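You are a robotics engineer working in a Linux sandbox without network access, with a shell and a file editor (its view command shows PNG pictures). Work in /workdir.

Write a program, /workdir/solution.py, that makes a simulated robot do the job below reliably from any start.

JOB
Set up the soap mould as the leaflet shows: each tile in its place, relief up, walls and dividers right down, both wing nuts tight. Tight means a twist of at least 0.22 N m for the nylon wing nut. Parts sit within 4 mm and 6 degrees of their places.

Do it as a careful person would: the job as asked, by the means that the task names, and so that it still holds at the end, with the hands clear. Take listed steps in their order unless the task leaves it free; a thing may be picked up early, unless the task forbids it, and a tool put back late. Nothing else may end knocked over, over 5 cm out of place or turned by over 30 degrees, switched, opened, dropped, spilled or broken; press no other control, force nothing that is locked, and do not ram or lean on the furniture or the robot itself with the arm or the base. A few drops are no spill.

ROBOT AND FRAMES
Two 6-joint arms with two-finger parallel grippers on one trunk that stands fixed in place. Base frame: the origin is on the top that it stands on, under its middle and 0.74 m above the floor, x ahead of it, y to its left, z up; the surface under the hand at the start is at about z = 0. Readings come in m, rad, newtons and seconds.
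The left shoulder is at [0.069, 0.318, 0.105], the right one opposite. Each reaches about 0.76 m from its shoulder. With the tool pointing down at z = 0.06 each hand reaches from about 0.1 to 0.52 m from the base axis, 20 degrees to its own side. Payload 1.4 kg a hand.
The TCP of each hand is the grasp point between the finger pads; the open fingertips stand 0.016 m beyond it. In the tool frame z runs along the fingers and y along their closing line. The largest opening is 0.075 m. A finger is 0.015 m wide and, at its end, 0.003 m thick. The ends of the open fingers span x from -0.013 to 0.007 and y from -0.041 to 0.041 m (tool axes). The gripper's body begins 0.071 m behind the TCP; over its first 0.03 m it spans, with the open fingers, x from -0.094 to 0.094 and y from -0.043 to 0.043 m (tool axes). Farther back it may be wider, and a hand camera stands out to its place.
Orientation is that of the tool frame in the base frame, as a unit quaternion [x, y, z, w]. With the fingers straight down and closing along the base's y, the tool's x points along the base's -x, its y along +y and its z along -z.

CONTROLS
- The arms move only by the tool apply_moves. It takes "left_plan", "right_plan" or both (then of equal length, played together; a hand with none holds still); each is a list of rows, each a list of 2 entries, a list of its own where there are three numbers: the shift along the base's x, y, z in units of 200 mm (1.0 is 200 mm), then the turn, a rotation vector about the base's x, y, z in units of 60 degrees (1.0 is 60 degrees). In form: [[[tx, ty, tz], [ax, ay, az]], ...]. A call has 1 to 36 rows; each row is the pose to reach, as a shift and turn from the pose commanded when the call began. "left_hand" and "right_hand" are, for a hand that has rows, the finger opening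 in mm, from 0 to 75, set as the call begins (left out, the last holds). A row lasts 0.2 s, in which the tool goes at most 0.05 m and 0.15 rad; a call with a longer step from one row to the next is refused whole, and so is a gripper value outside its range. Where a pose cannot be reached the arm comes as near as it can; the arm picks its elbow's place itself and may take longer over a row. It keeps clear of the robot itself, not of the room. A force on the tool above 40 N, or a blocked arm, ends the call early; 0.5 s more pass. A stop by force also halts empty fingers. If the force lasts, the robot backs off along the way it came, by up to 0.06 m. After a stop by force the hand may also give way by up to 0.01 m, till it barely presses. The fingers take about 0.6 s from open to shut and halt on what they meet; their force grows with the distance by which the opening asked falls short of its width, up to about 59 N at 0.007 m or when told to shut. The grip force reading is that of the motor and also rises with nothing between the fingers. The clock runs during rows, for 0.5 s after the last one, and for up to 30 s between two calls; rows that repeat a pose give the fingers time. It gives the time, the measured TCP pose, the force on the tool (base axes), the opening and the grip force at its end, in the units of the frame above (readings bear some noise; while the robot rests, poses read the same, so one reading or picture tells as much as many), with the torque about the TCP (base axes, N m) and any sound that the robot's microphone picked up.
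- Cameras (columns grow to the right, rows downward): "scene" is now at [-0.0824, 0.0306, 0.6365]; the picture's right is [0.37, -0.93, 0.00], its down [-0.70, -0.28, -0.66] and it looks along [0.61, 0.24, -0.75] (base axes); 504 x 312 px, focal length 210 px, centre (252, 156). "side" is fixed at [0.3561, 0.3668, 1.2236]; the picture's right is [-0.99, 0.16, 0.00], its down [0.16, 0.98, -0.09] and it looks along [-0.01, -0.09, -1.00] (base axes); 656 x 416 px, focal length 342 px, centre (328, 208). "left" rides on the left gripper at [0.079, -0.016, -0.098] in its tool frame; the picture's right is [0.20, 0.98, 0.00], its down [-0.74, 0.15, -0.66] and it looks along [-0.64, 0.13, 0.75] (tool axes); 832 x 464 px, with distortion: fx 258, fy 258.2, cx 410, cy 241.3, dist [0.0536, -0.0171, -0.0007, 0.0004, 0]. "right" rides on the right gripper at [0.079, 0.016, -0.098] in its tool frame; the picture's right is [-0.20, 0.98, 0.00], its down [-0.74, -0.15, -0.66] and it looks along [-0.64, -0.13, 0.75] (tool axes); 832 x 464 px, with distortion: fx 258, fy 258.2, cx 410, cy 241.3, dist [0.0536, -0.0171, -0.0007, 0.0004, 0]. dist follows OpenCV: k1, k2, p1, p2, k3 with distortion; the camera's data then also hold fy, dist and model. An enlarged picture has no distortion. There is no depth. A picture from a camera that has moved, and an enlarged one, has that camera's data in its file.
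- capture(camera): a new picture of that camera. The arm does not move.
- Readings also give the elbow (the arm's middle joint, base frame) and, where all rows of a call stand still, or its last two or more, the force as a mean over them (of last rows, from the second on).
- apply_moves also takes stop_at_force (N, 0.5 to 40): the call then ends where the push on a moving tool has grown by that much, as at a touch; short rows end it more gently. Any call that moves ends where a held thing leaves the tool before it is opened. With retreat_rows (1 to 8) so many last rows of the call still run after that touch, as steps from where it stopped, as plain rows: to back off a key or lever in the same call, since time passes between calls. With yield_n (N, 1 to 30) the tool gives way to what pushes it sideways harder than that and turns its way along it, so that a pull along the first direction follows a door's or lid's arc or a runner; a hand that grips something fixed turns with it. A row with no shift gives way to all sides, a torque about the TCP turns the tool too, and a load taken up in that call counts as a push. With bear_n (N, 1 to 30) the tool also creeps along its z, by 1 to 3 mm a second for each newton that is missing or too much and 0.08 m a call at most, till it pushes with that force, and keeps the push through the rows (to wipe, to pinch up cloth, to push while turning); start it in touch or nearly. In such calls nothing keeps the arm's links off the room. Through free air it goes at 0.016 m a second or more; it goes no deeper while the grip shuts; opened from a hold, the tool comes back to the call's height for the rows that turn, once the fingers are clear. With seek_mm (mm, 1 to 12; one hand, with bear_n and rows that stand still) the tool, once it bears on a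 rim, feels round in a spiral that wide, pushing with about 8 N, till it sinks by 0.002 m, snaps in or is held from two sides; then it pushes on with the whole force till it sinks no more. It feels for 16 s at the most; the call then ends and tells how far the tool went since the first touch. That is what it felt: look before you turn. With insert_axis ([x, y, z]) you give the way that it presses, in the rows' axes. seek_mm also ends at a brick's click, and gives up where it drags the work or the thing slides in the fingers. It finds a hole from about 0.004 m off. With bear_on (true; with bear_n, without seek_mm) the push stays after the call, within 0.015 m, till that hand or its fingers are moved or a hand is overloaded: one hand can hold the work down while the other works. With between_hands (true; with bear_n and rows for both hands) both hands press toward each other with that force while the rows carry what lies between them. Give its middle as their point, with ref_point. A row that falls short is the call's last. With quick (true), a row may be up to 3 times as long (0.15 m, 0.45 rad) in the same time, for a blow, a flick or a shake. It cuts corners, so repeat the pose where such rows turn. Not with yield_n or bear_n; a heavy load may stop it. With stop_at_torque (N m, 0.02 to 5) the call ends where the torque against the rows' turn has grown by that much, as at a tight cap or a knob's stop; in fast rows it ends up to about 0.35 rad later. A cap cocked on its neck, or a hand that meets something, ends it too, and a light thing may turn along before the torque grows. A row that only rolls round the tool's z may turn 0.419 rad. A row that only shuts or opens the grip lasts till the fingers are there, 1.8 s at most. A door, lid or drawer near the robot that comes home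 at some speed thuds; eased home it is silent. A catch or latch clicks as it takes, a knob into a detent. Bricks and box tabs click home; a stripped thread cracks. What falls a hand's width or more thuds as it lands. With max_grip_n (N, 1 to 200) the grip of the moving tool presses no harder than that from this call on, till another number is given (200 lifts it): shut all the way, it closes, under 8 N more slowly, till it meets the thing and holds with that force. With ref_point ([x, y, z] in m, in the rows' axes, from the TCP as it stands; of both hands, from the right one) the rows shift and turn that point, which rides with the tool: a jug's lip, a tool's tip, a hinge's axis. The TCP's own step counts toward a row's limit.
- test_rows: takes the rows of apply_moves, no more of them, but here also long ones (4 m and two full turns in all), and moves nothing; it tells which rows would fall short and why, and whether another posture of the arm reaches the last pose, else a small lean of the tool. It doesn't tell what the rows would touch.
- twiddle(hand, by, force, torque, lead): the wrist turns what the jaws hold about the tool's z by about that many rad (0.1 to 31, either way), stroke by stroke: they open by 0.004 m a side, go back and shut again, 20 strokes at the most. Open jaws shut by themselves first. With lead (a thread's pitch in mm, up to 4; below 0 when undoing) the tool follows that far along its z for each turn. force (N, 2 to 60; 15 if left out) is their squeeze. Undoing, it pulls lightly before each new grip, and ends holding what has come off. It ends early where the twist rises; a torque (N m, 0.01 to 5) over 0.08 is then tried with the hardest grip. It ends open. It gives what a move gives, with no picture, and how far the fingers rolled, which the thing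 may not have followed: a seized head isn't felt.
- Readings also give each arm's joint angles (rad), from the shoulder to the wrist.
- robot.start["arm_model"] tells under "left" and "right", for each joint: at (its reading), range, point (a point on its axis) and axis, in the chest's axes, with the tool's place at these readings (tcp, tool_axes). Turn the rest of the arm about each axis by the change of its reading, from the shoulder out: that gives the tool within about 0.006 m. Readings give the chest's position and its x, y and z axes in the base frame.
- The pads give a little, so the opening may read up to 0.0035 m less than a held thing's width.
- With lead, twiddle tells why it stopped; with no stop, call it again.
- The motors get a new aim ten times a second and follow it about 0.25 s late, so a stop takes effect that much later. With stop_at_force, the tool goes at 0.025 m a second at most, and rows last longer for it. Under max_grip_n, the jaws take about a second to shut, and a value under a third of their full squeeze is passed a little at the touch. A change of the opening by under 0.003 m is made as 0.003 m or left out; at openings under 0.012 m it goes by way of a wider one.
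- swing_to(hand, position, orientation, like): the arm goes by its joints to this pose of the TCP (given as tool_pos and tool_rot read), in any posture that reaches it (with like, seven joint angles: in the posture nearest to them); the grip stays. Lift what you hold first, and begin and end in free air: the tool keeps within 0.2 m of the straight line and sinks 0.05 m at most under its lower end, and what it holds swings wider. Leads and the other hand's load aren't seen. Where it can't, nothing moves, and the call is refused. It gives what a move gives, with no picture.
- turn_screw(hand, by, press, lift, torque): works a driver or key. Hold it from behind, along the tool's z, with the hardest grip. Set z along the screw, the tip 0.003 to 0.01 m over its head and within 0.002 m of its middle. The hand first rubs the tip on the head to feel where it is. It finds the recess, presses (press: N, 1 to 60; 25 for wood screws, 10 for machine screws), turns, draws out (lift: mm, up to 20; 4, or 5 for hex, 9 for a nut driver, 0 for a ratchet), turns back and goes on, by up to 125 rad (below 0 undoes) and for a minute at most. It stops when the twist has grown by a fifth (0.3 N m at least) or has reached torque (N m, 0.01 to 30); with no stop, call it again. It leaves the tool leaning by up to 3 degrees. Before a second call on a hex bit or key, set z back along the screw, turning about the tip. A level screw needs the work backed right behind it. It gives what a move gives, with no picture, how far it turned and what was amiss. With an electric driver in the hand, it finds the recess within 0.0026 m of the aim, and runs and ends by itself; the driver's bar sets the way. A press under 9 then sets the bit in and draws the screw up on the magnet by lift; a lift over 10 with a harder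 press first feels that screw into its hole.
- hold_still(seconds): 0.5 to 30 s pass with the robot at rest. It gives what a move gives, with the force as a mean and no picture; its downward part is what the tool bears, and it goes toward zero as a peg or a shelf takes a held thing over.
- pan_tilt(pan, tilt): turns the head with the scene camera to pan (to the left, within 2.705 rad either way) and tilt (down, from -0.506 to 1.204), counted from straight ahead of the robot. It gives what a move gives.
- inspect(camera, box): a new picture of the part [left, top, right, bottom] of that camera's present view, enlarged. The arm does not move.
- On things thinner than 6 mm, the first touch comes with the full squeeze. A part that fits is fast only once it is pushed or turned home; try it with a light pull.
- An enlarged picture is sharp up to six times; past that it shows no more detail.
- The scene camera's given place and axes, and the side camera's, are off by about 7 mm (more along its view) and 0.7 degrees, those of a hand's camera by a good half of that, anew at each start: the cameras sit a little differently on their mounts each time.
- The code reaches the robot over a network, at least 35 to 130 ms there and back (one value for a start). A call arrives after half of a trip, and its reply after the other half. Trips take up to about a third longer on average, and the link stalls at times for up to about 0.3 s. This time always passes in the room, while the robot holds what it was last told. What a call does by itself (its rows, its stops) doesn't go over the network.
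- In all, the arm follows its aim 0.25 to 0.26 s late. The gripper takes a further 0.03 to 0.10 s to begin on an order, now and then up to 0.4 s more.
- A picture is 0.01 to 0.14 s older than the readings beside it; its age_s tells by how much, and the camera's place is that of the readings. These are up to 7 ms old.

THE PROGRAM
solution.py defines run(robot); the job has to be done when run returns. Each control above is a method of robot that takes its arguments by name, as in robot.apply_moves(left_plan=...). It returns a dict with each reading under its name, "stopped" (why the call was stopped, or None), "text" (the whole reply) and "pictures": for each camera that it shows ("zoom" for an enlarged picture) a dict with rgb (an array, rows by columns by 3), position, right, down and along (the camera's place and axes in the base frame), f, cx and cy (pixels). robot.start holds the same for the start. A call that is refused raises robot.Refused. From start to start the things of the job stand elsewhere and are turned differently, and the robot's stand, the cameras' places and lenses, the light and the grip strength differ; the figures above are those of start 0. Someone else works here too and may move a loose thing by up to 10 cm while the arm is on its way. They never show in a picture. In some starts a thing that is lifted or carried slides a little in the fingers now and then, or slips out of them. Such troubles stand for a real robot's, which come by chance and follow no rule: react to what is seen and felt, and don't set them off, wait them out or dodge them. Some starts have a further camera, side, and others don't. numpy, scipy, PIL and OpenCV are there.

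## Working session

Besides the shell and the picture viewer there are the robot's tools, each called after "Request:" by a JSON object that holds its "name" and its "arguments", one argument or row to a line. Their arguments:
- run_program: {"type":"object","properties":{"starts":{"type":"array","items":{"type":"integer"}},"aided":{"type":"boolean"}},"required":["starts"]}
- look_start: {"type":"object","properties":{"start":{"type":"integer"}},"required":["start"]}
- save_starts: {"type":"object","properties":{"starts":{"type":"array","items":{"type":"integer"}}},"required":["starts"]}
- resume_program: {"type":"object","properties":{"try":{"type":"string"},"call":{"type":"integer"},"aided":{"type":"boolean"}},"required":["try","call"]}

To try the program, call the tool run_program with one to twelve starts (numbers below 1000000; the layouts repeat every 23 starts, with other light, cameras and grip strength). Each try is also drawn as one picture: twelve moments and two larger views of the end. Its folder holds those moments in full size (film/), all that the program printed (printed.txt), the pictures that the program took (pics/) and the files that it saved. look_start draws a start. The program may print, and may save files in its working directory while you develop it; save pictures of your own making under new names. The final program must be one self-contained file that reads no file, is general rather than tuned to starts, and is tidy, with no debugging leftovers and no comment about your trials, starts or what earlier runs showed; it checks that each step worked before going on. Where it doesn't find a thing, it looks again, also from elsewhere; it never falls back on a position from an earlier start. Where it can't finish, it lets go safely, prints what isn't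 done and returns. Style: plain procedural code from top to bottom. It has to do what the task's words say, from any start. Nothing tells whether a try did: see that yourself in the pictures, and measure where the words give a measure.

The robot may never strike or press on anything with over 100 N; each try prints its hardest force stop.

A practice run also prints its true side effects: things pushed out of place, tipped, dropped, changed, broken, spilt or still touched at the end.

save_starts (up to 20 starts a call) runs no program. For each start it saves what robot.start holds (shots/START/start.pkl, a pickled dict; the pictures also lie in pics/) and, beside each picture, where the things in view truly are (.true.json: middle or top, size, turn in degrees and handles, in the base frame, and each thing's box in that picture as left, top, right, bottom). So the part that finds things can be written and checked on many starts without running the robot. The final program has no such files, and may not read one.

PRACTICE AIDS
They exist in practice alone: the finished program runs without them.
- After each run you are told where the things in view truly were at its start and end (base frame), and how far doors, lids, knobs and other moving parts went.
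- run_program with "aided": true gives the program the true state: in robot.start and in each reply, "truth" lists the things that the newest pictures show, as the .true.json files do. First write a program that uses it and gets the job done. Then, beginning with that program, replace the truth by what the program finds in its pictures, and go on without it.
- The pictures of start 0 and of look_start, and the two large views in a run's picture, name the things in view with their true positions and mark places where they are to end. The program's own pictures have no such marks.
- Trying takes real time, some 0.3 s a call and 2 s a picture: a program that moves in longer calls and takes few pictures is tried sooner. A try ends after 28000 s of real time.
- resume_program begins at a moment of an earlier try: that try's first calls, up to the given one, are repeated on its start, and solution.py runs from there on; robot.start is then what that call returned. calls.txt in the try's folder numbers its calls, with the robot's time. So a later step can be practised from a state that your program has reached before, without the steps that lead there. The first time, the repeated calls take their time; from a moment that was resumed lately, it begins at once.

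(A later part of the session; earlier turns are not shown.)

```bash
cd /workdir && cat dev/tr.sh; sed -n 1,90p runs/057_start131/trace.txt | cut -c1-260
```

```text
#!/bin/bash
# tr.sh RUN [from] [lines] [width] : compact trace
grep -v '^ *File\|^ *[~^]' /workdir/runs/$1*/trace.txt | awk -v a=${2:-0} '$1>=a' | sed 's/fit locate/loc/; s/ [0-9.]*\/[0-9]* \[[-0-9. ]*\] |/ |/' | cut -c1-${4:-150} | head -${3:-80}
0 ==== prepare t=0 real=0 placed=0 110MB
27 survey 4 views base:0.92[285 42 0]
27 fit anchored x1 head 0.93/546 [1.2 4.8 1.8 -0.5 0.1 0.1]
27 fit anchored x1 head 0.93/567 [0.2 -0.4 2.8 0.1 0.1 0. ]
27 fit anchored x1 head 0.90/598 [4.2 0. 6. 0.1 0.5 -0.2]
27 fit anchored x1 head 0.93/618 [-0.3 4.5 3. -0.3 0.1 -0.2]
27 solve_calibration head [0.4 0.6 0.6 0.4] dq[0. 0. 0. 0. 0. 0.] stand[6.1 5.3 0.8 0.1 0.1 0. ] mount[0.6 5. -8.6 0.1 0. 0. ]
27 map_clutter [692. -720.]
27 survey 4 views leaf 1:0.96[526 -195 0] sun 1:0.94[480 -259 0] flower 1:0.97[431 -136 0] leaf 2:0.95[430 -347 0] sun 2:0.89[385 -257 0] flower 2:0.93[621 -252 0] wall 1:0.91[374 274 0] wall 2:0.79[372 229 0] block 1:0.84[411 -436 0] block 2:0.81[214 -340 0] 
27 fit find_group x2 head 0.41/1179 [0.1 0. 0. 0. 0. 0. ] | long divider 1 0.18/378 [-6.1 -2.5 -0.3 0.5 0.3 3.7] | short divider 1 0.58/173 [-2.2 1.9 0.1 1.7 -1.1 -0.7] | short divider 2 0.80/160 [-13. 2.1 -0.2 1.7 -0.6 -0.5]
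27 find_group rack 0
27 fit find_group x1 head 0.89/1084 [0. 0. 0.1 0. 0. 0. ] | rack 0.85/477 [-1.5 -2.3 0. 0. 0. -0.3] | short divider 2 0.95/140 [0.1 -0.6 -0.3 1.5 -0.4 -0.4]
27 find_group rack 0.8905227265323246
27 fit find_group x2 head 0.47/1182 [0. 0. 0. 0. 0. 0.] | rack 0.43/470 [-0.2 -2.2 0. 0. 0. -0.2] | short divider 1 0.24/228 [-9.5 1.6 -0.3 0.4 -0.7 3.1] | short divider 2 0.14/189 [1.1 -6.8 -0.1 0.1 -0.3 3.1]
27 find_group rack 0.47761936412001577
27 fit find_group x1 head 0.74/1102 [0. 0. 0. 0. 0. 0.] | rack 0.81/471 [-1.4 -2.3 0. 0. 0. -0.3] | long divider 1 0.72/295 [10.6 -1.1 0.4 1.6 -2.3 -1.7] | short divider 1 0.82/157 [-14.7 -0.3 -0.3 1.5 -0.6 -0.6] | short divider 2 0.56/179 [-2.6 -0.3 0.1 1.7 -
27 find_group rack 0.7431533455036942
27 fit anchored x1 head 0.90/1576 [1.1 1.8 0.9 -0.1 0.1 -0.1]
27 fit anchored x1 head 0.88/1500 [0.6 0.1 0.1 0. 0. 0. ]
27 fit anchored x1 head 0.91/835 [1.1 1.8 0.9 -0.1 0.1 0. ]
27 fit anchored x1 head 0.93/1023 [0.7 0.6 1. 0. 0.1 -0.1]
27 solve_calibration head [0.1 0.2 0.1 0.3] dq[0. 0. 0. 0. 0. 0.] stand[6.3 5.2 0.9 -0.1 0.1 0. ] mount[1.5 4.8 -8.8 0. -0.1 0. ]
27 map_clutter [688. -640.]
28 set_jaws left 20.0 -> 20.4 0.0 at [289.4 346.6 462.4] F[0 1 0] lag[1 0 -1]
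30 set_jaws left 75.0 -> 74.8 0.1 at [289.3 346.1 462.1] F[-1 0 -1] lag[1 1 -1]
31 fit fingertips_seen x1 camera 0.86/296 [2.6 0.8 2.9 0.2 0.2 0.2]
31 fingertips_seen [0.8 -10.3 138. ]
31 solve_calibration left [] dq[0. 0. 0. 0. 0. 0.] stand[0. 0. 0. 0. 0. 0.] mount[2.8 0.2 3.1 0. 0. 0. ]
34 fit anchored x1 left 0.87/1426 [1.4 0.2 -0.4 0.1 0.1 0.1]
34 solve_calibration left [0.1] dq[0.7 0. -0.1 -0.7 0.5 -1.4] stand[6.1 0.2 -0.7 0. -0.2 -0.5] mount[2.8 0.3 3.1 0. 0. 0. ]
36 fit anchored x1 left 0.76/729 [-1.5 -1.2 -2. -0.2 -0.4 0.2]
36 solve_calibration left [1.1 1.4] dq[0. 0.4 0.1 -1.2 -0.1 -2.2] stand[4.4 -0.1 0.4 0.2 -0.5 -0.2] mount[3. 0.6 3.3 0.2 -0.1 0.1]
38 fit anchored x1 left 0.79/1372 [-0.9 0.9 -0.7 -0.2 -0.2 -0.2]
38 solve_calibration left [1.7 1.2 0.8] dq[0.2 0.6 0.3 -1.5 -0.2 -1.8] stand[5.4 1.5 0.5 0.1 -0.9 -0.3] mount[2.8 0.7 3.2 0.2 0. 0. ]
40 fit anchored x1 left 0.79/2023 [-0.1 0.7 0.2 -0.1 0.1 0. ]
40 solve_calibration left [1.3 2. 0.8 1.4] dq[0.2 0.8 0. -1.4 -0.2 -1.9] stand[5.3 1.8 -0.3 0. -1. -0.2] mount[2.5 0.8 3. 0.3 0. 0.1]
42 fit anchored x1 left 0.72/113 [-0.3 1.2 0. -0.4 -0.2 0. ]
42 solve_calibration left [1.3 2.3 0.4 1.4 0.5] dq[0.3 0.8 0.2 -1.6 -0.2 -1.7] stand[6.1 2.8 -0.2 0.1 -1.1 -0.3] mount[2.4 0.8 3. 0.3 0.1 0.1]
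44 fit anchored x1 left 0.86/537 [0.5 0.1 0.5 -0.2 0.4 0. ]
44 solve_calibration left [1.4 2. 0.8 1.5 0.7 1. ] dq[0.2 0.7 0.4 -1.7 -0.2 -1.7] stand[6.2 2.5 0.3 0.1 -1.1 -0.3] mount[2.3 0.8 2.9 0.3 0.1 0.1]
46 fit anchored x1 left 0.69/1204 [-2.4 0.5 0.1 0. -0.3 0.1]
46 solve_calibration left [1.6 2. 0.8 1.3 0.8 1. 1.5] dq[0.2 0.7 0.5 -1.7 -0.2 -1.7] stand[6.3 2.6 0.7 0. -1.1 -0.3] mount[2.3 0.8 3. 0.3 0. 0.1]
48 fit anchored x1 left 0.66/134 [0.7 1.5 -0.4 -0.3 0.1 0.1]
48 solve_calibration left [1.6 1.9 0.7 1.3 1. 0.9 1.6 1.3] dq[0.2 0.7 0.5 -1.8 -0.2 -1.8] stand[6. 2.6 1. 0. -1.1 -0.3] mount[2.3 0.8 3.1 0.3 0. 0.1]
50 fit anchored x1 left 0.88/829 [0.8 0.8 -0.9 0. -0.1 -0.2]
50 solve_calibration left [1.6 2. 1.1 1.2 1.2 0.9 1.7 1.2 2.2] dq[0.2 0.6 0.5 -1.7 -0.2 -1.8] stand[6.1 2.4 1. 0. -1. -0.3] mount[2.3 0.7 3.2 0.2 0. 0.1]
51 set_jaws right 20.0 -> 20.4 0.1 at [288.6 -345.3 459.2] F[0 -1 0] lag[2 -1 2]
53 set_jaws right 75.0 -> 74.6 0.1 at [288.5 -345.4 459.2] F[0 0 0] lag[2 -1 2]
54 fit fingertips_seen x1 camera 0.84/296 [1.7 3.5 2.7 0. 0.2 0. ]
54 fingertips_seen [-1.4 -9.9 137.6]
54 solve_calibration right [] dq[0. 0. 0. 0. 0. 0.] stand[0. 0. 0. 0. 0. 0.] mount[2. 3.3 2.9 0. 0. 0. ]
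57 fit anchored x1 right 0.82/1242 [5.1 9.5 7.5 -2.4 2.7 -0.8]
57 solve_calibration right [0.3] dq[-1. 0.7 0.4 5.5 0. -0.1] stand[24.7 -4.3 3.5 -0.5 0.4 0.1] mount[1.8 3.3 2.8 -0.1 0.1 0. ]
59 fit anchored x1 right 0.86/1255 [-0.3 -0.8 -0.6 0. -0.1 0.1]
59 solve_calibration right [0.7 0.5] dq[-0.5 0.5 1.4 5.8 -0.2 0.8] stand[33.9 -3.1 2.5 -0.1 -0.7 0.5] mount[2. 3.2 2.9 -0.1 0. 0. ]
61 fit anchored x1 right 0.83/904 [0.7 -0.6 -0.2 0.2 0. 0.2]
61 solve_calibration right [1.3 1.1 1.6] dq[-0.4 0.4 1.3 6.3 -0.3 0.7] stand[34.7 -0.3 2.2 0.3 -0.7 0.5] mount[2. 3.6 3. 0.1 0. 0.1]
63 fit anchored x1 right 0.87/1025 [1.6 0.5 -0.2 0. 0.1 0.1]
63 solve_calibration right [1.7 1.3 1.9 3.6] dq[-0.4 0.4 1.1 6.4 -0.3 0.9] stand[34.4 -0.9 2.1 0.3 -0.6 0.5] mount[2.1 3.7 3. 0.1 0. 0.1]
65 fit anchored x1 right 0.87/924 [-0.7 0. 0.1 0. 0.3 -0.2]
65 solve_calibration right [2. 2.3 2.5 3.6 1.8] dq[-0.3 0.5 0.9 6.5 0. 0.6] stand[32.5 -0.1 3.3 0.7 -0.2 0.5] mount[1.8 4. 2.9 0.3 0.1 0. ]
67 fit anchored x1 right 0.86/337 [1.9 -1.4 -0.3 0.5 0.7 -0.1]
67 solve_calibration right [2.9 2.7 2.5 3.5 3.1 2.8] dq[-0.5 0.6 -0.4 7.7 0. 0.2] stand[31. 0.5 -1.1 0.6 0.1 0.4] mount[2. 3.9 3.3 0.3 0. 0.1]
68 STOPPED apply_moves stopped in row 12 (right hand): the force on the tool passed its limit at 40 N (the readings are from after the stop); the commanded pose is now the measured one
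68 TEXT apply_moves stops so far: 1, the hardest at 40 N
68 !!!! the right arm was stopped on its way: stopped in row 12 (right hand): the force on the tool passed its limit at 40 N (the readings are from after the stop); the commanded pose is now the measured one
68 ==== prepare t=150 real=172 placed=0 430MB
69 TEXT apply_moves stops so far: 1, the hardest at 40 N
93 survey 4 views base:0.92[285 41 0]
93 fit anchored x1 head 0.95/551 [0. 4.1 3.4 -0.4 0.1 0. ]
93 fit anchored x1 head 0.93/563 [0.7 -2.2 5.8 0.2 0.3 0.1]
93 fit anchored x1 head 0.88/604 [2.8 -1.7 4.1 0.1 0.4 0. ]
93 fit anchored x1 head 0.91/621 [-3.2 7.5 -0.3 -0.6 -0.3 -0.1]
93 solve_calibration head [0.4 0.4 0.5 0.4] dq[0. 0. 0. 0. 0. 0.] stand[6.3 5.3 0.8 0.1 0.1 0. ] mount[0.7 5.1 -8.5 0.1 0. -0.1]
93 map_clutter [688. -720.]
93 survey 4 views leaf 1:0.95[527 -195 0] sun 1:0.94[481 -259 0] flower 1:0.97[431 -136 0] leaf 2:0.96[430 -347 0] sun 2:0.89[386 -258 0] flower 2:0.92[621 -252 0] wall 1:0.92[374 274 0] wall 2:0.80[372 229 0] block 1:0.83[411 -435 0] block 2:0.79[215 -340 0] 
93 fit find_group x1 head 0.74/1108 [0.1 0. 0. 0. 0. 0. ] | rack 0.82/487 [-0.6 -2.5 0. 0. 0. -0.2] | long divider 1 0.69/291 [-3.7 -0.2 0. 1.7 -1.3 -0.8] | short divider 1 0.83/156 [-13.6 -0.4 -0.3 1.4 -0.5 -0.4] | short divider 2 0.57/174 [-3.7 -0.5 0. 1.8 -
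93 find_group rack 0.7426956267675776
93 fit find_group x2 head 0.48/1166 [0. 0.1 0. 0. 0. 0. ] | short divider 1 0.21/214 [-8.9 0.5 -0.2 -0.9 -0.9 3.3] | short divider 2 0.12/189 [-3.6 -6.9 -0.2 0.9 -0.5 3.5]
93 find_group rack 0.46135274051007974
93 fit find_group x1 head 0.90/1081 [-0.1 0. 0.1 0. 0. 0. ] | rack 0.87/477 [-0.9 -2.6 0. 0. 0. -0.1] | short divider 2 0.95/138 [0.6 -0.6 -0.1 1.4 -0.5 -0.3]
93 find_group rack 0.8982403975475416
93 fit find_group x2 head 0.42/1178 [0.1 0.1 0. 0. 0. 0. ] | long divider 1 0.18/385 [-10.1 -2.5 -0.3 0.7 -0.2 3.3] | short divider 1 0.57/175 [-2.8 2.1 0.1 1.8 -0.7 -0.7] | short divider 2 0.84/163 [-13.8 1.8 -0.2 1.5 -2.6 -1.8]
93 find_group rack 0.43304489494895837
93 fit anchored x1 head 0.90/1600 [1.1 -1.1 1.1 0. 0.1 0.1]
93 fit anchored x1 head 0.89/1502 [0.1 0.2 -0.4 0. 0. 0. ]
93 fit anchored x1 head 0.90/843 [0.5 1.2 0.5 -0.1 0.1 0. ]
93 fit anchored x1 head 0.93/1029 [-0.7 2.5 -2.2 -0.1 -0.1 0. ]
93 solve_calibration head [0.2 0.3 0.2 0.3] dq[0. 0. 0. 0. 0. 0.] stand[6.2 4.8 0.9 0. 0.1 0.1] mount[1.5 4.6 -8.8 0. -0.1 0. ]
93 map_clutter [688. -640.]
```

View /workdir/runs/057_start131/film.png

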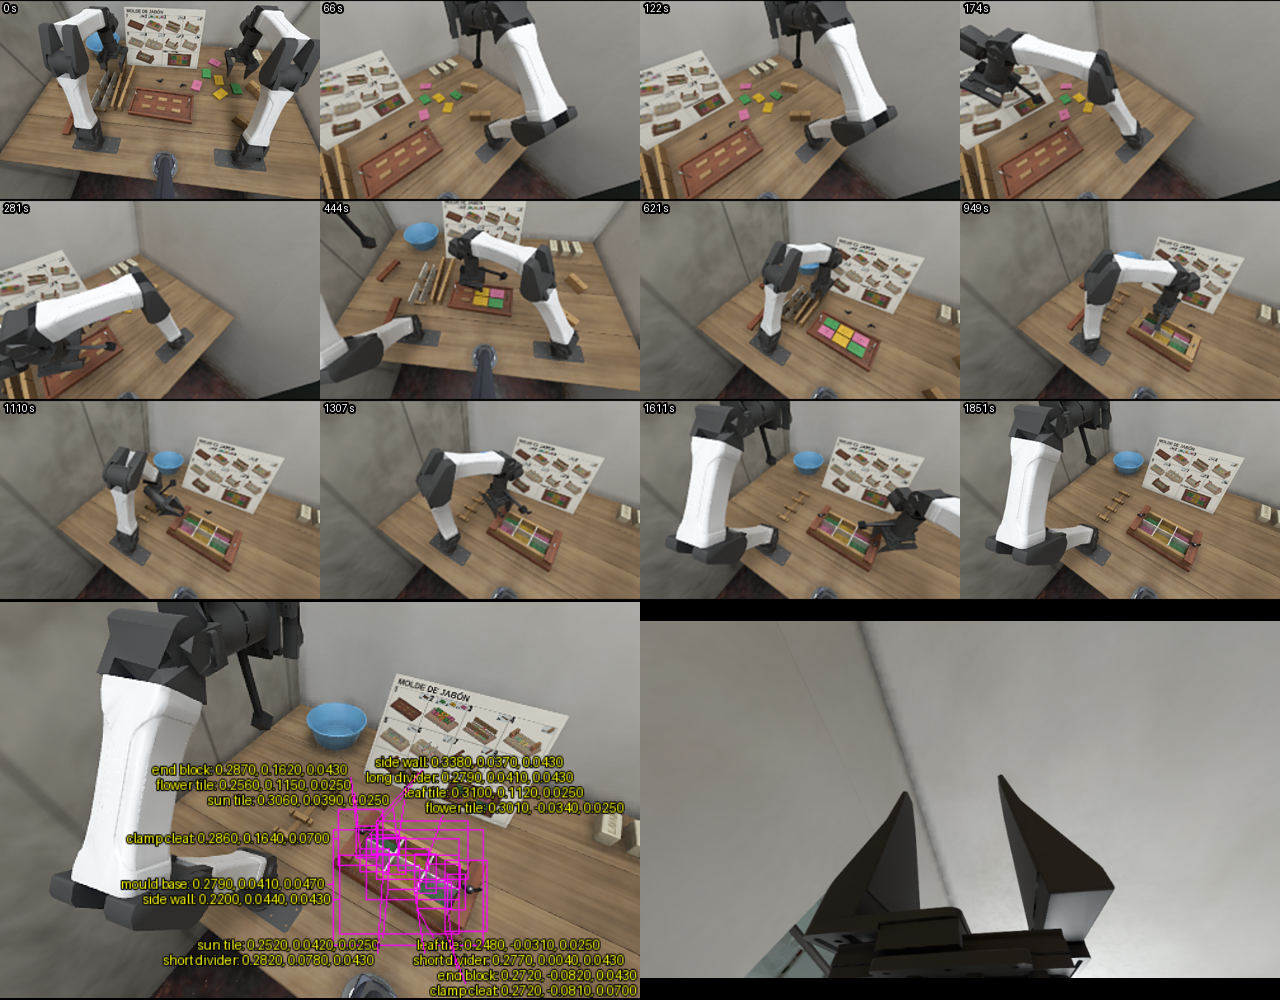

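```bash
cd /workdir && sed -n 90,275p runs/057_start131/trace.txt | cut -c1-200
```

```text
93 map_clutter [688. -640.]
94 set_jaws left 20.0 -> 19.9 0.1 at [293. 347.3 462.5] F[0 1 1] lag[-2 -1 -2]
96 set_jaws left 75.0 -> 75.0 0.1 at [293.5 348.2 460.3] F[0 -1 0] lag[-3 -1 1]
97 fit fingertips_seen x1 camera 0.87/296 [2.6 0.8 2.9 0.2 0.2 0.2]
97 fingertips_seen [0.8 -10.3 138. ]
97 solve_calibration left [] dq[0. 0. 0. 0. 0. 0.] stand[0. 0. 0. 0. 0. 0.] mount[2.8 0.2 3.1 0. 0. 0. ]
100 fit anchored x1 left 0.86/1534 [1. -0.4 0. 0.1 0.2 0. ]
100 solve_calibration left [0.1] dq[0.6 -0.1 -0.2 -0.9 0.6 -1.5] stand[5.8 1.7 -0.8 0. -0.1 -0.4] mount[2.8 0.3 3.1 0. 0. 0. ]
102 fit anchored x1 left 0.82/684 [-0.5 -1.1 0.4 0. 0.1 0.2]
102 solve_calibration left [0.4 0.6] dq[0. 1. -0.2 -1.7 -0.6 -2. ] stand[5.3 3.5 -1.3 0.3 -1. -0.1] mount[2.5 0.2 2.9 0. 0.2 0.1]
104 fit anchored x1 left 0.87/1539 [-0.7 -0.6 0.7 0.2 0.2 -0.1]
104 solve_calibration left [1.4 1.1 0.9] dq[0.2 0.9 -0.1 -1.6 -0.5 -1.8] stand[6.1 2.8 -1.2 0.1 -1.1 -0.2] mount[2.2 0.4 2.7 0.1 0.3 0. ]
106 fit anchored x1 left 0.86/976 [-1.2 0.7 -0.9 -0.1 -0.5 0. ]
106 solve_calibration left [1.3 1.4 0.9 0.6] dq[0.2 0.9 0. -1.6 -0.4 -1.8] stand[6.1 2.6 -0.7 0.1 -1.1 -0.2] mount[2.3 0.5 2.7 0.1 0.3 0. ]
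108 fit anchored x1 left 0.77/350 [1.2 0.3 -0.5 -0.1 0.1 -0.1]
108 solve_calibration left [1.5 1.7 1. 0.8 2.1] dq[0.2 1. 0.2 -1.7 -0.4 -1.7] stand[6.8 2.5 -0.3 0. -1.3 -0.3] mount[2.3 0.5 2.7 0.1 0.2 0. ]
110 fit anchored x1 left 0.87/379 [1.6 -0.3 0.1 0. 0.2 -0.3]
110 solve_calibration left [1.1 1.9 1.5 0.8 2.1 1.4] dq[0.1 0.9 0.6 -2.1 -0.5 -1.8] stand[7. 2.1 1. -0.1 -1.3 -0.3] mount[2.2 0.4 2.7 0.1 0.3 0. ]
112 fit anchored x1 left 0.79/133 [1.6 0.7 0.3 -0.4 0.3 0.4]
112 solve_calibration left [1. 1.9 1.5 0.7 2.4 1.3 1.3] dq[0.1 0.9 0.6 -2.1 -0.5 -1.8] stand[6.9 2.1 0.9 0. -1.3 -0.2] mount[2.2 0.5 2.7 0.1 0.2 0. ]
114 fit anchored x1 left 0.58/170 [-1.1 0.5 -0.9 0.1 -0.2 -0.6]
114 solve_calibration left [1.1 1.9 1.5 0.7 2.3 1.3 1.3 1.4] dq[0.1 0.8 0.7 -2.1 -0.5 -1.8] stand[6.8 2. 1.1 0. -1.3 -0.2] mount[2.3 0.5 2.7 0.1 0.2 0. ]
116 fit anchored x1 left 0.85/909 [0.8 0.3 0.6 -0.4 0.4 0.1]
116 solve_calibration left [1. 1.8 1.7 1.1 2.3 1.5 1.2 1.5 3.1] dq[0.1 0.8 0.5 -1.9 -0.4 -1.9] stand[6.6 2.2 0.4 0. -1.3 -0.2] mount[1.9 0.6 2.9 0.2 0.1 0. ]
117 set_jaws right 20.0 -> 19.9 0.0 at [289.5 -347.9 459.9] F[0 1 0] lag[1 1 1]
119 set_jaws right 75.0 -> 74.8 0.1 at [289.6 -347.9 459.9] F[1 1 1] lag[1 1 1]
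120 fit fingertips_seen x1 camera 0.84/296 [1.7 3.5 2.7 0. 0.2 0. ]
120 fingertips_seen [-1.4 -9.9 137.7]
120 solve_calibration right [] dq[0. 0. 0. 0. 0. 0.] stand[0. 0. 0. 0. 0. 0.] mount[2. 3.4 2.9 0. 0. 0. ]
123 fit anchored x1 right 0.85/1348 [14.7 12.7 7.4 -5.1 5.2 0.5]
123 solve_calibration right [0.3] dq[-0.9 0.9 0.4 5.3 -0.1 -0.1] stand[24.6 -6.1 3.5 -0.5 0.4 0.1] mount[1.8 3.3 2.7 -0.1 0.1 0. ]
125 fit anchored x1 right 0.86/981 [1.1 -2.6 -2.1 0.4 -0.3 0.5]
125 solve_calibration right [1.2 1. ] dq[-0.5 0.9 1. 5.8 -0.3 0.7] stand[33.6 -4. 1.9 0.1 -0.8 0.4] mount[2. 3.3 2.8 -0.1 0.1 0. ]
127 fit anchored x1 right 0.88/1148 [0.6 -0.9 -0.2 0. 0.1 0.3]
127 solve_calibration right [1.8 1.4 1.8] dq[-0.5 0.8 1.3 5.9 -0.2 0.7] stand[34.5 -0.7 2.5 0.7 -1. 0.5] mount[1.4 3.2 2.4 -0.1 0.3 0. ]
129 fit anchored x1 right 0.86/895 [-1.6 0. -1.3 0. -0.4 0. ]
129 solve_calibration right [1.4 2.3 1.8 1.3] dq[-0.5 0.7 1.3 6.2 -0.1 0.6] stand[34.8 0.3 2.5 0.8 -1. 0.5] mount[1.4 3.3 2.4 -0.1 0.3 0. ]
131 fit anchored x1 right 0.88/273 [2.8 -1.5 -0.4 0.3 0.4 0.3]
131 solve_calibration right [2. 2.4 3.2 1.6 1.9] dq[-0.4 0.4 1.2 6.2 0.1 0.5] stand[33.2 -0.1 2.8 0.9 -0.4 0.5] mount[1.4 4. 2.5 0.3 0.4 -0.1]
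133 fit anchored x1 right 0.86/1056 [-1.6 -0.6 2.6 -0.2 -0.2 -0.2]
133 solve_calibration right [1.5 2.7 3.2 1.3 2.9 1.6] dq[-0.4 0.3 1.4 6. 0.2 0.6] stand[33.3 -0.2 3.1 0.7 -0.4 0.5] mount[1.3 3.6 2.4 0.1 0.4 -0.1]
135 fit anchored x1 right 0.86/1116 [1.6 -0.5 0.7 -0.2 0.4 0.1]
135 solve_calibration right [1.7 2.7 3.1 1.5 2.8 2.4 3.1] dq[-0.4 0.4 1.4 6. 0.1 0.6] stand[33.6 -0.1 3.5 0.8 -0.4 0.6] mount[1.3 3.7 2.4 0.2 0.3 -0.1]
137 fit anchored x1 right 0.92/478 [0.4 -1. -1.4 -0.2 -0.2 -0.2]
137 solve_calibration right [1.6 3.1 3.2 1.5 3.1 1.7 3.6 3.8] dq[-0.4 0.3 1.5 6. 0.2 0.6] stand[33.6 -0.2 3.4 0.7 -0.5 0.5] mount[1.1 3.6 2.5 0.1 0.3 -0.1]
139 fit anchored x1 right 0.94/351 [-0.1 0.5 0.6 -0.1 -0.1 0.1]
139 solve_calibration right [1.8 3.1 3.2 1.7 2.7 1.9 3.7 3.5 1.8] dq[-0.4 0.3 1.5 6. 0.2 0.6] stand[33.3 -0.4 3.3 0.7 -0.4 0.5] mount[1. 3.5 2.6 0. 0.3 -0.1]
139 fit anchored x1 head 0.89/1593 [-1.1 -0.2 -0.7 0.1 -0.1 0. ]
139 fit anchored x1 head 0.89/1493 [-0.1 -0.4 -0.1 0.1 0. 0. ]
139 fit anchored x1 head 0.88/845 [0.5 -0.4 0.1 0.1 0. 0. ]
139 fit anchored x1 head 0.92/1032 [0.8 -0.9 -0.5 0.1 0. 0. ]
139 solve_calibration left [1. 1.6 1.4 1. 1.6 1.4 1. 0.9 2.8] dq[0.1 0.6 0.6 -1.8 -0.4 -1.8] stand[7. 2.3 0.2 0.1 -1.1 -0.3] mount[1.9 0.6 2.8 0.2 0.2 0. ]
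139 solve_calibration right [1.5 2.9 3.3 1.4 2.3 1.6 3. 3.1 1.7] dq[-0.4 0.3 1.4 6.1 0.2 0.6] stand[33.3 0.2 2.8 0.7 -0.4 0.5] mount[0.9 3.5 2.6 0. 0.3 -0.1]
139 solve_calibration head [0.4 0.2 0.2 0.4] dq[0. 0. 0. 0. 0. 0.] stand[6.6 5. 0.8 0. 0.1 0. ] mount[1.4 4.9 -8.8 0. -0.1 0. ]
139 ==== next_move t=304 real=319 placed=0 435MB
139 plan_move sun 2 right g2 seat cost 1.8 [260 42 18]
141 marks right sun 2 1 [0.0, -0.27]
141 fit sight x1 right 0.92/206 [0. 0. 0.1 0. -0.1 0. ] | sun 2 0.97/206 [0.1 -0.4 0. 0. 0. 0. ]
142 line_up [-0.3 0.6 0.3 -0.1 0. 0.3] F[0 0 1] lag[-1 0 -4]
143 reach [0.4 0.3 1.2 0. -0.1 0.4] F[1 0 1] lag[-2 -1 -5] q[0.4 2.6 19.3 8.2 15.8 8.5]
144 set_jaws right 0.0 -> 46.2 52.3 at [384. -257.5 19.9] F[0 0 2] lag[-1 0 -4]
149 fit locate x1 right 0.80/1342 [-1.4 0. 0.3 0. 0. 0. ] | sun 2 0.83/237 [0.1 0.1 3.6 0. -3.7 0. ]
149 misfit sun [2. 23.9] [0.1 1.2 21.6 0.2 4. -0.7]
151 line_up [0.1 0.4 0.1 -0.2 0.3 0.4] F[1 2 1] lag[0 -2 -5]
154 lower [0.1 0.2 1.6 0. -0.2 0.1] z 41.0 F[1 4 7] lag[0 -2 -11]
154 misfit sun [0.4 -0.2] [-0.2 0.2 -0.4 0.2 0.1 0.1]
156 set_jaws right 65.0 -> 65.2 0.1 at [259.3 43.8 41.6] F[-1 -1 0] lag[0 1 0]
159 fit locate x1 right 0.90/1597 [1.4 0. -0.1 0.2 -0.1 0. ] | sun 2 0.98/309 [0. 0.2 0. 0.3 0.1 0.4]
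159 misfit sun [0.5 0.1] [0. 0.2 0. 0.3 0.1 0.4]
159 ==== next_move t=346 real=347 placed=1 435MB
159 plan_move flower 1 right g284 seat cost 1.8 [308 -34 17]
161 marks right flower 1 1 [0.0, -0.34]
161 fit sight x1 right 0.95/208 [0. 0. 0.1 0. -0.1 0. ] | flower 1 0.99/208 [0.3 -0.1 0. 0. 0. 0.1]
162 line_up [0.1 0.4 1.1 -0.1 0. -0.1] F[2 1 1] lag[1 0 3]
163 reach [1.1 0.8 4.1 0.2 -0.9 -0.1] F[1 0 1] lag[0 -1 -2] q[3.8 5.7 14.7 9.6 15.8 6.8]
164 reach [-0.4 -0.2 2.7 0.1 -0.4 -0.1] F[-3 0 0] lag[0 -1 -4] q[3.8 5.7 14.7 9.6 15.8 6.7]
165 reach [-0.6 -0.4 -2.4 0.1 0.2 -0.1] F[-3 -1 -1] lag[1 0 -2] q[3.8 5.8 14.8 9.6 15.7 6.7]
166 reach [0.2 0. -0.3 -0.1 0.1 -0.1] F[-2 0 0] lag[0 0 -1] q[3.8 5.9 14.7 9.6 15.8 6.7]
167 set_jaws right 0.0 -> 46.2 51.9 at [433.2 -136.1 20.1] F[-1 0 0] lag[0 -1 -2]
171 fit locate x1 right 0.86/1627 [0.4 0.5 -0.1 -0.2 0. 0.1] | flower 1 0.97/236 [0. 0.1 3.6 0.1 -4.2 0. ]
171 misfit flower [6.4 21.8] [6.2 -0.1 19.5 0.4 -3.6 -0.5]
173 line_up [-0.2 0.3 1.5 0.4 -0.1 0.3] F[1 0 0] lag[0 -2 -5]
176 lower [0.1 -0.3 1. 0. 0. 0.1] z 40.7 F[0 0 6] lag[0 -1 -10]
176 misfit flower [0.4 -0.9] [-0.3 -0.2 -1. 0. 0. 0.1]
178 set_jaws right 65.0 -> 65.2 0.0 at [309.3 -32.5 41.4] F[0 -2 0] lag[0 1 0]
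181 fit locate x1 right 0.87/1900 [0.4 0.4 0. 0.2 0. -0.1] | flower 1 0.88/299 [0.2 -0.3 0.1 0.3 0.2 0.3]
181 misfit flower [0.6 0.3] [0.2 -0.3 0.1 0.3 0.2 0.3]
181 ==== next_move t=380 real=372 placed=2 435MB
181 plan_move leaf 2 right g284 seat cost 2.1 [255 -31 18]
183 marks right leaf 2 1 [0.0, -0.25]
183 fit sight x1 right 0.93/210 [0. 0. -0.2 0. 0. 0. ] | leaf 2 0.97/210 [-0.1 0.1 0. 0. 0. 0.1]
184 line_up [-0.2 -0.1 2.6 0.1 0. 0.1] F[1 1 2] lag[0 0 -2]
185 reach [1.4 -0.3 4.8 0.1 -1. 0. ] F[0 -1 1] lag[-1 1 -6] q[-1.1 4.6 16.3 9.1 15.8 -2.4]
186 reach [0.2 0.3 -1.6 0.1 0. -0.3] F[0 0 1] lag[-1 0 -5] q[-1.1 4.8 16.3 9. 15.8 -2.4]
187 reach [-0.2 -0.1 -1.4 0.1 0. -0.4] F[1 0 0] lag[-1 0 -3] q[-1.1 4.8 16.3 9. 15.8 -2.4]
188 set_jaws right 0.0 -> 46.2 52.0 at [430.1 -347.3 18.3] F[0 0 1] lag[-1 -1 -3]
192 fit locate x1 right 0.90/1421 [0.3 0.4 0.4 -0.1 0.1 0.1] | leaf 2 0.97/214 [1.4 0.2 1. -0.2 0.4 -0.5]
192 misfit leaf [7. 27.] [6.9 0.4 26.8 0.3 0.2 -0.2]
194 line_up [0. 0.4 -1. -0.3 0.2 0.4] F[0 1 0] lag[1 -1 0]
196 lower [0.8 -0.2 2.4 0.1 -0.1 0.1] z 37.7 F[1 2 5] lag[0 -1 -6]
196 misfit leaf [1. 0.5] [-0.1 -0.9 0.4 -0.1 -0.2 0.1]
198 set_jaws right 50.0 -> 50.3 0.2 at [255.4 -30.4 38.4] F[0 -1 0] lag[2 1 0]
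201 fit locate x1 right 0.93/1663 [0. 0.6 -1. 0.2 -0.1 0. ] | leaf 2 0.98/294 [0.2 0.4 0.1 0.1 0. 0. ]
201 misfit leaf [0.5 0.2] [0.2 0.4 0.1 0.1 0. 0. ]
201 ==== next_move t=409 real=392 placed=3 435MB
201 plan_move sun 1 right g284 seat cost 2.1 [314 37 18]
203 marks right sun 1 1 [0.0, -0.23]
203 fit sight x1 right 0.94/207 [0. 0. 0.7 0.1 -0.1 0. ] | sun 1 0.98/207 [0.4 0. 0. 0. 0. 0.1]
205 line_up [-0.6 0.4 -2.1 0.1 0.1 -0.1] F[1 0 0] lag[-1 -1 -4]
206 reach [-0.9 -0.1 3. 0.1 -0.1 -0.2] F[0 0 1] lag[0 -1 -7] q[1. 6.7 13.1 10.3 15.8 0.6]
207 reach [-2.2 -0.2 -3.3 -0.1 0.8 0. ] F[-3 -1 0] lag[2 -1 -3] q[1. 6.9 13.1 10.3 15.8 0.6]
208 reach [-0.4 -0.6 -2. -0.1 0.3 -0.2] F[0 1 0] lag[2 0 -1] q[1. 6.8 13.1 10.3 15.8 0.6]
209 reach [-0.3 0. -2.1 -0.1 0.3 -0.1] F[-1 0 0] lag[3 0 1] q[1. 6.8 13.1 10.3 15.8 0.6]
210 reach [1.4 0. -1.7 0. 0. -0.1] F[2 0 0] lag[1 0 2] q[1. 6.9 13. 10.2 15.8 0.6]
211 set_jaws right 0.0 -> 46.2 51.7 at [482.6 -260.9 18.2] F[1 0 0] lag[2 0 2]
215 fit locate x1 right 0.89/1679 [2. -0.4 -0.4 -0.1 0.5 0.2] | sun 1 0.86/251 [0.8 0.1 -0.6 -0.1 0. 0. ]
215 misfit sun [3.4 20.2] [-2.9 -0.7 19.1 1. 1.1 -0.6]
217 line_up [0.3 0. -0.4 0.3 0.1 0.1] F[2 3 0] lag[-1 0 5]
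222 lower [-0.3 -0.1 1. 0.2 -0.2 0.3] z 34.6 F[-2 -3 0] lag[0 1 -5]
222 misfit sun [0.5 -0.9] [-0.1 0.2 -1. -0.1 -0.2 0.3]
224 set_jaws right 50.0 -> 50.2 0.1 at [316.8 40.6 35.6] F[0 -1 -1] lag[-2 1 0]
227 fit locate x1 right 0.90/2003 [0.2 0.3 0.9 0.1 -0.3 -0.1] | sun 1 0.98/276 [0.1 -0.6 -0.2 0.2 0. 0. ]
227 misfit sun [0.6 -0.1] [0.1 -0.6 -0.2 0.2 0. 0. ]
227 ==== next_move t=444 real=416 placed=4 435MB
227 plan_move leaf 1 right g15 seat cost 3.6 [319 110 17]
229 marks right leaf 1 1 [0.0, -0.27]
229 fit sight x1 right 0.95/209 [0. 0. 0.5 0.1 0. 0. ] | leaf 1 0.99/209 [-0.6 0.2 0. 0. 0. 0. ]
233 line_up [-0.3 -0.8 -0.9 0. 0.3 -0.3] F[-1 0 0] lag[2 -2 -4]
234 reach [1.9 0.7 2.4 0.1 -0.2 -0.2] F[0 1 1] lag[0 -3 -7] q[2.5 5.5 15. 6.2 16.8 2.7]
235 reach [2.2 0.4 1.1 -0.1 -0.4 0.1] F[0 0 1] lag[-2 -3 -8] q[2.5 5.5 15.1 6.1 16.8 2.6]
236 set_jaws right 0.0 -> 46.0 52.1 at [524.7 -196.1 23. ] F[2 2 3] lag[-2 -3 -8]
240 fit locate x1 right 0.89/1518 [-0.1 -0.9 -0.1 0. 0. 0. ] | leaf 1 0.86/258 [0.8 0.1 0.5 -0.1 0.2 0.2]
240 misfit leaf [12. 17.] [11.3 2.6 15.9 -0.5 -1.7 -0.7]
242 line_up [-0.1 -0.8 0.5 0. -0.2 0.1] F[0 0 0] lag[-2 2 3]
247 lower [-0.3 -0.1 1. 0.4 0. 0.2] z 40.9 F[-1 -3 1] lag[-1 2 -7]
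247 misfit leaf [0.5 -0.8] [0. -0.3 -1. 0. 0.4 0.2]
249 set_jaws right 65.0 -> 65.0 0.1 at [318.2 109. 41.8] F[0 0 0] lag[0 0 0]
252 fit locate x1 right 0.71/1701 [-0.1 -0.2 3.6 -1. 0.1 0.1] | leaf 1 0.70/229 [0.5 -1.1 0.1 -0.1 -0.6 0.1]
252 misfit leaf [1.3 0.5] [0.5 -1.1 0.1 -0.1 -0.6 0.1]
252 ==== next_move t=480 real=440 placed=5 435MB
252 plan_move flower 2 right g549 seat cost 3.9 [266 115 18]
254 marks right flower 2 1 [0.0, -0.23]
254 fit sight x1 right 0.79/213 [-0.1 -0.1 5.1 0. -1. 0. ] | flower 2 0.82/213 [2.1 3. -0.1 0. 0.2 0.7]
254 ==== next_move t=488 real=444 placed=5 435MB
254 plan_move flower 2 right g549 seat cost 3.9 [266 115 18]
256 marks right flower 2 1 [0.0, -0.33]
256 fit sight x1 right 0.79/229 [0. 0. -0.5 -0.2 0.3 0. ] | flower 2 0.82/229 [0.8 0.8 0. 0. -0.1 0.2]
256 ==== next_move t=490 real=446 placed=5 435MB
256 plan_move flower 2 right g549 seat cost 3.9 [266 115 18]
258 marks right flower 2 1 [0.0, -0.28]
258 fit sight x1 right 0.85/208 [0. 0. 1.2 -0.1 0.1 0. ] | flower 2 0.89/208 [0.1 0.2 0. 0. 0. 0.2]
263 line_up [-0.6 1.3 -2.8 0.3 0.4 0. ] F[0 -1 -1] lag[1 2 -2]
264 reach [2.1 0. 9.7 0.1 -1.1 0.2] F[0 0 2] lag[-1 1 -12] q[0.1 8.6 9.7 8.2 11.6 -8.8]
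265 reach [-0.3 0.6 -1.7 0.2 -0.2 -0.2] F[-1 0 0] lag[-1 1 -10] q[0.1 8.7 10. 8. 11.6 -8.7]
266 reach [-1.3 0.4 -3.1 0. 0.1 -0.2] F[-4 1 0] lag[0 1 -7] q[0.1 8.7 10. 8. 11.6 -8.7]
267 reach [-0.6 0. -1.6 0.1 0.2 -0.2] F[-6 0 0] lag[1 1 -5] q[0.1 8.7 9.8 8.2 11.6 -8.7]
268 reach [0.9 0.2 0.2 0.1 0.2 -0.2] F[-4 0 0] lag[0 0 -5] q[0.1 8.8 9.6 8.3 11.6 -8.7]
269 set_jaws right 0.0 -> 46.0 51.8 at [622.5 -259.3 21.7] F[2 0 2] lag[-1 1 -6]
271 STOPPED apply_moves stopped in row 10 (right hand): the arm was blocked; the commanded pose is now the measured one
271 !!!! the right arm was stopped on its way: stopped in row 10 (right hand): the arm was blocked; the commanded pose is now the measured one
271 ==== take_stock t=510 real=455 placed=5 435MB
272 STOPPED apply_moves stopped in row 14 (right hand): the arm was blocked; the commanded pose is now the measured one
272 !!!! the right arm was stopped on its way: stopped in row 14 (right hand): the arm was blocked; the commanded pose is now the measured one
272 ==== take_stock t=514 real=457 placed=5 435MB
284 fit find_group x1 head 0.94/1992 [0.1 0. -0.2 0. 0. 0. ] | leaf 1 0.91/146 [0.3 -0.3 0.1 0. 0. 0.3]
284 find_group base 0.9435801992033895
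284 out_of_place []
284 out_of_place []
284 survey 2 views 
284 out_of_place []
284 ==== next_move t=520 real=465 placed=5 435MB
284 plan_move flower 2 right g549 rough cost 2.7 [350 -320 0]
285 STOPPED apply_moves stopped in row 3 (right hand): the held thing left the tool; the commanded pose is now the measured one
285 TEXT apply_moves heard: thud
285 !!!! the flower slipped out of the fingers
285 ==== take_stock t=525 real=469 placed=5 435MB
297 fit find_group x1 head 0.95/1996 [0.1 0. -0.1 0. 0. 0. ] | leaf 1 0.91/146 [0.3 -0.4 0.1 0. 0. 0.3]
297 find_group base 0.9464535130734285
297 out_of_place []
297 out_of_place []
297 marks head flower 2 -1 [1.11, 0.0]
297 marks head flower 2 -1 [1.12, 0.0]
297 survey 2 views flower 2:0.87[418 -385 12]
297 marks head flower 2 -1 [2.24, 0.0]
297 marks head flower 2 -1 [0.03, 0.0]
297 marks head flower 2 -1 [2.24, 0.0]
```

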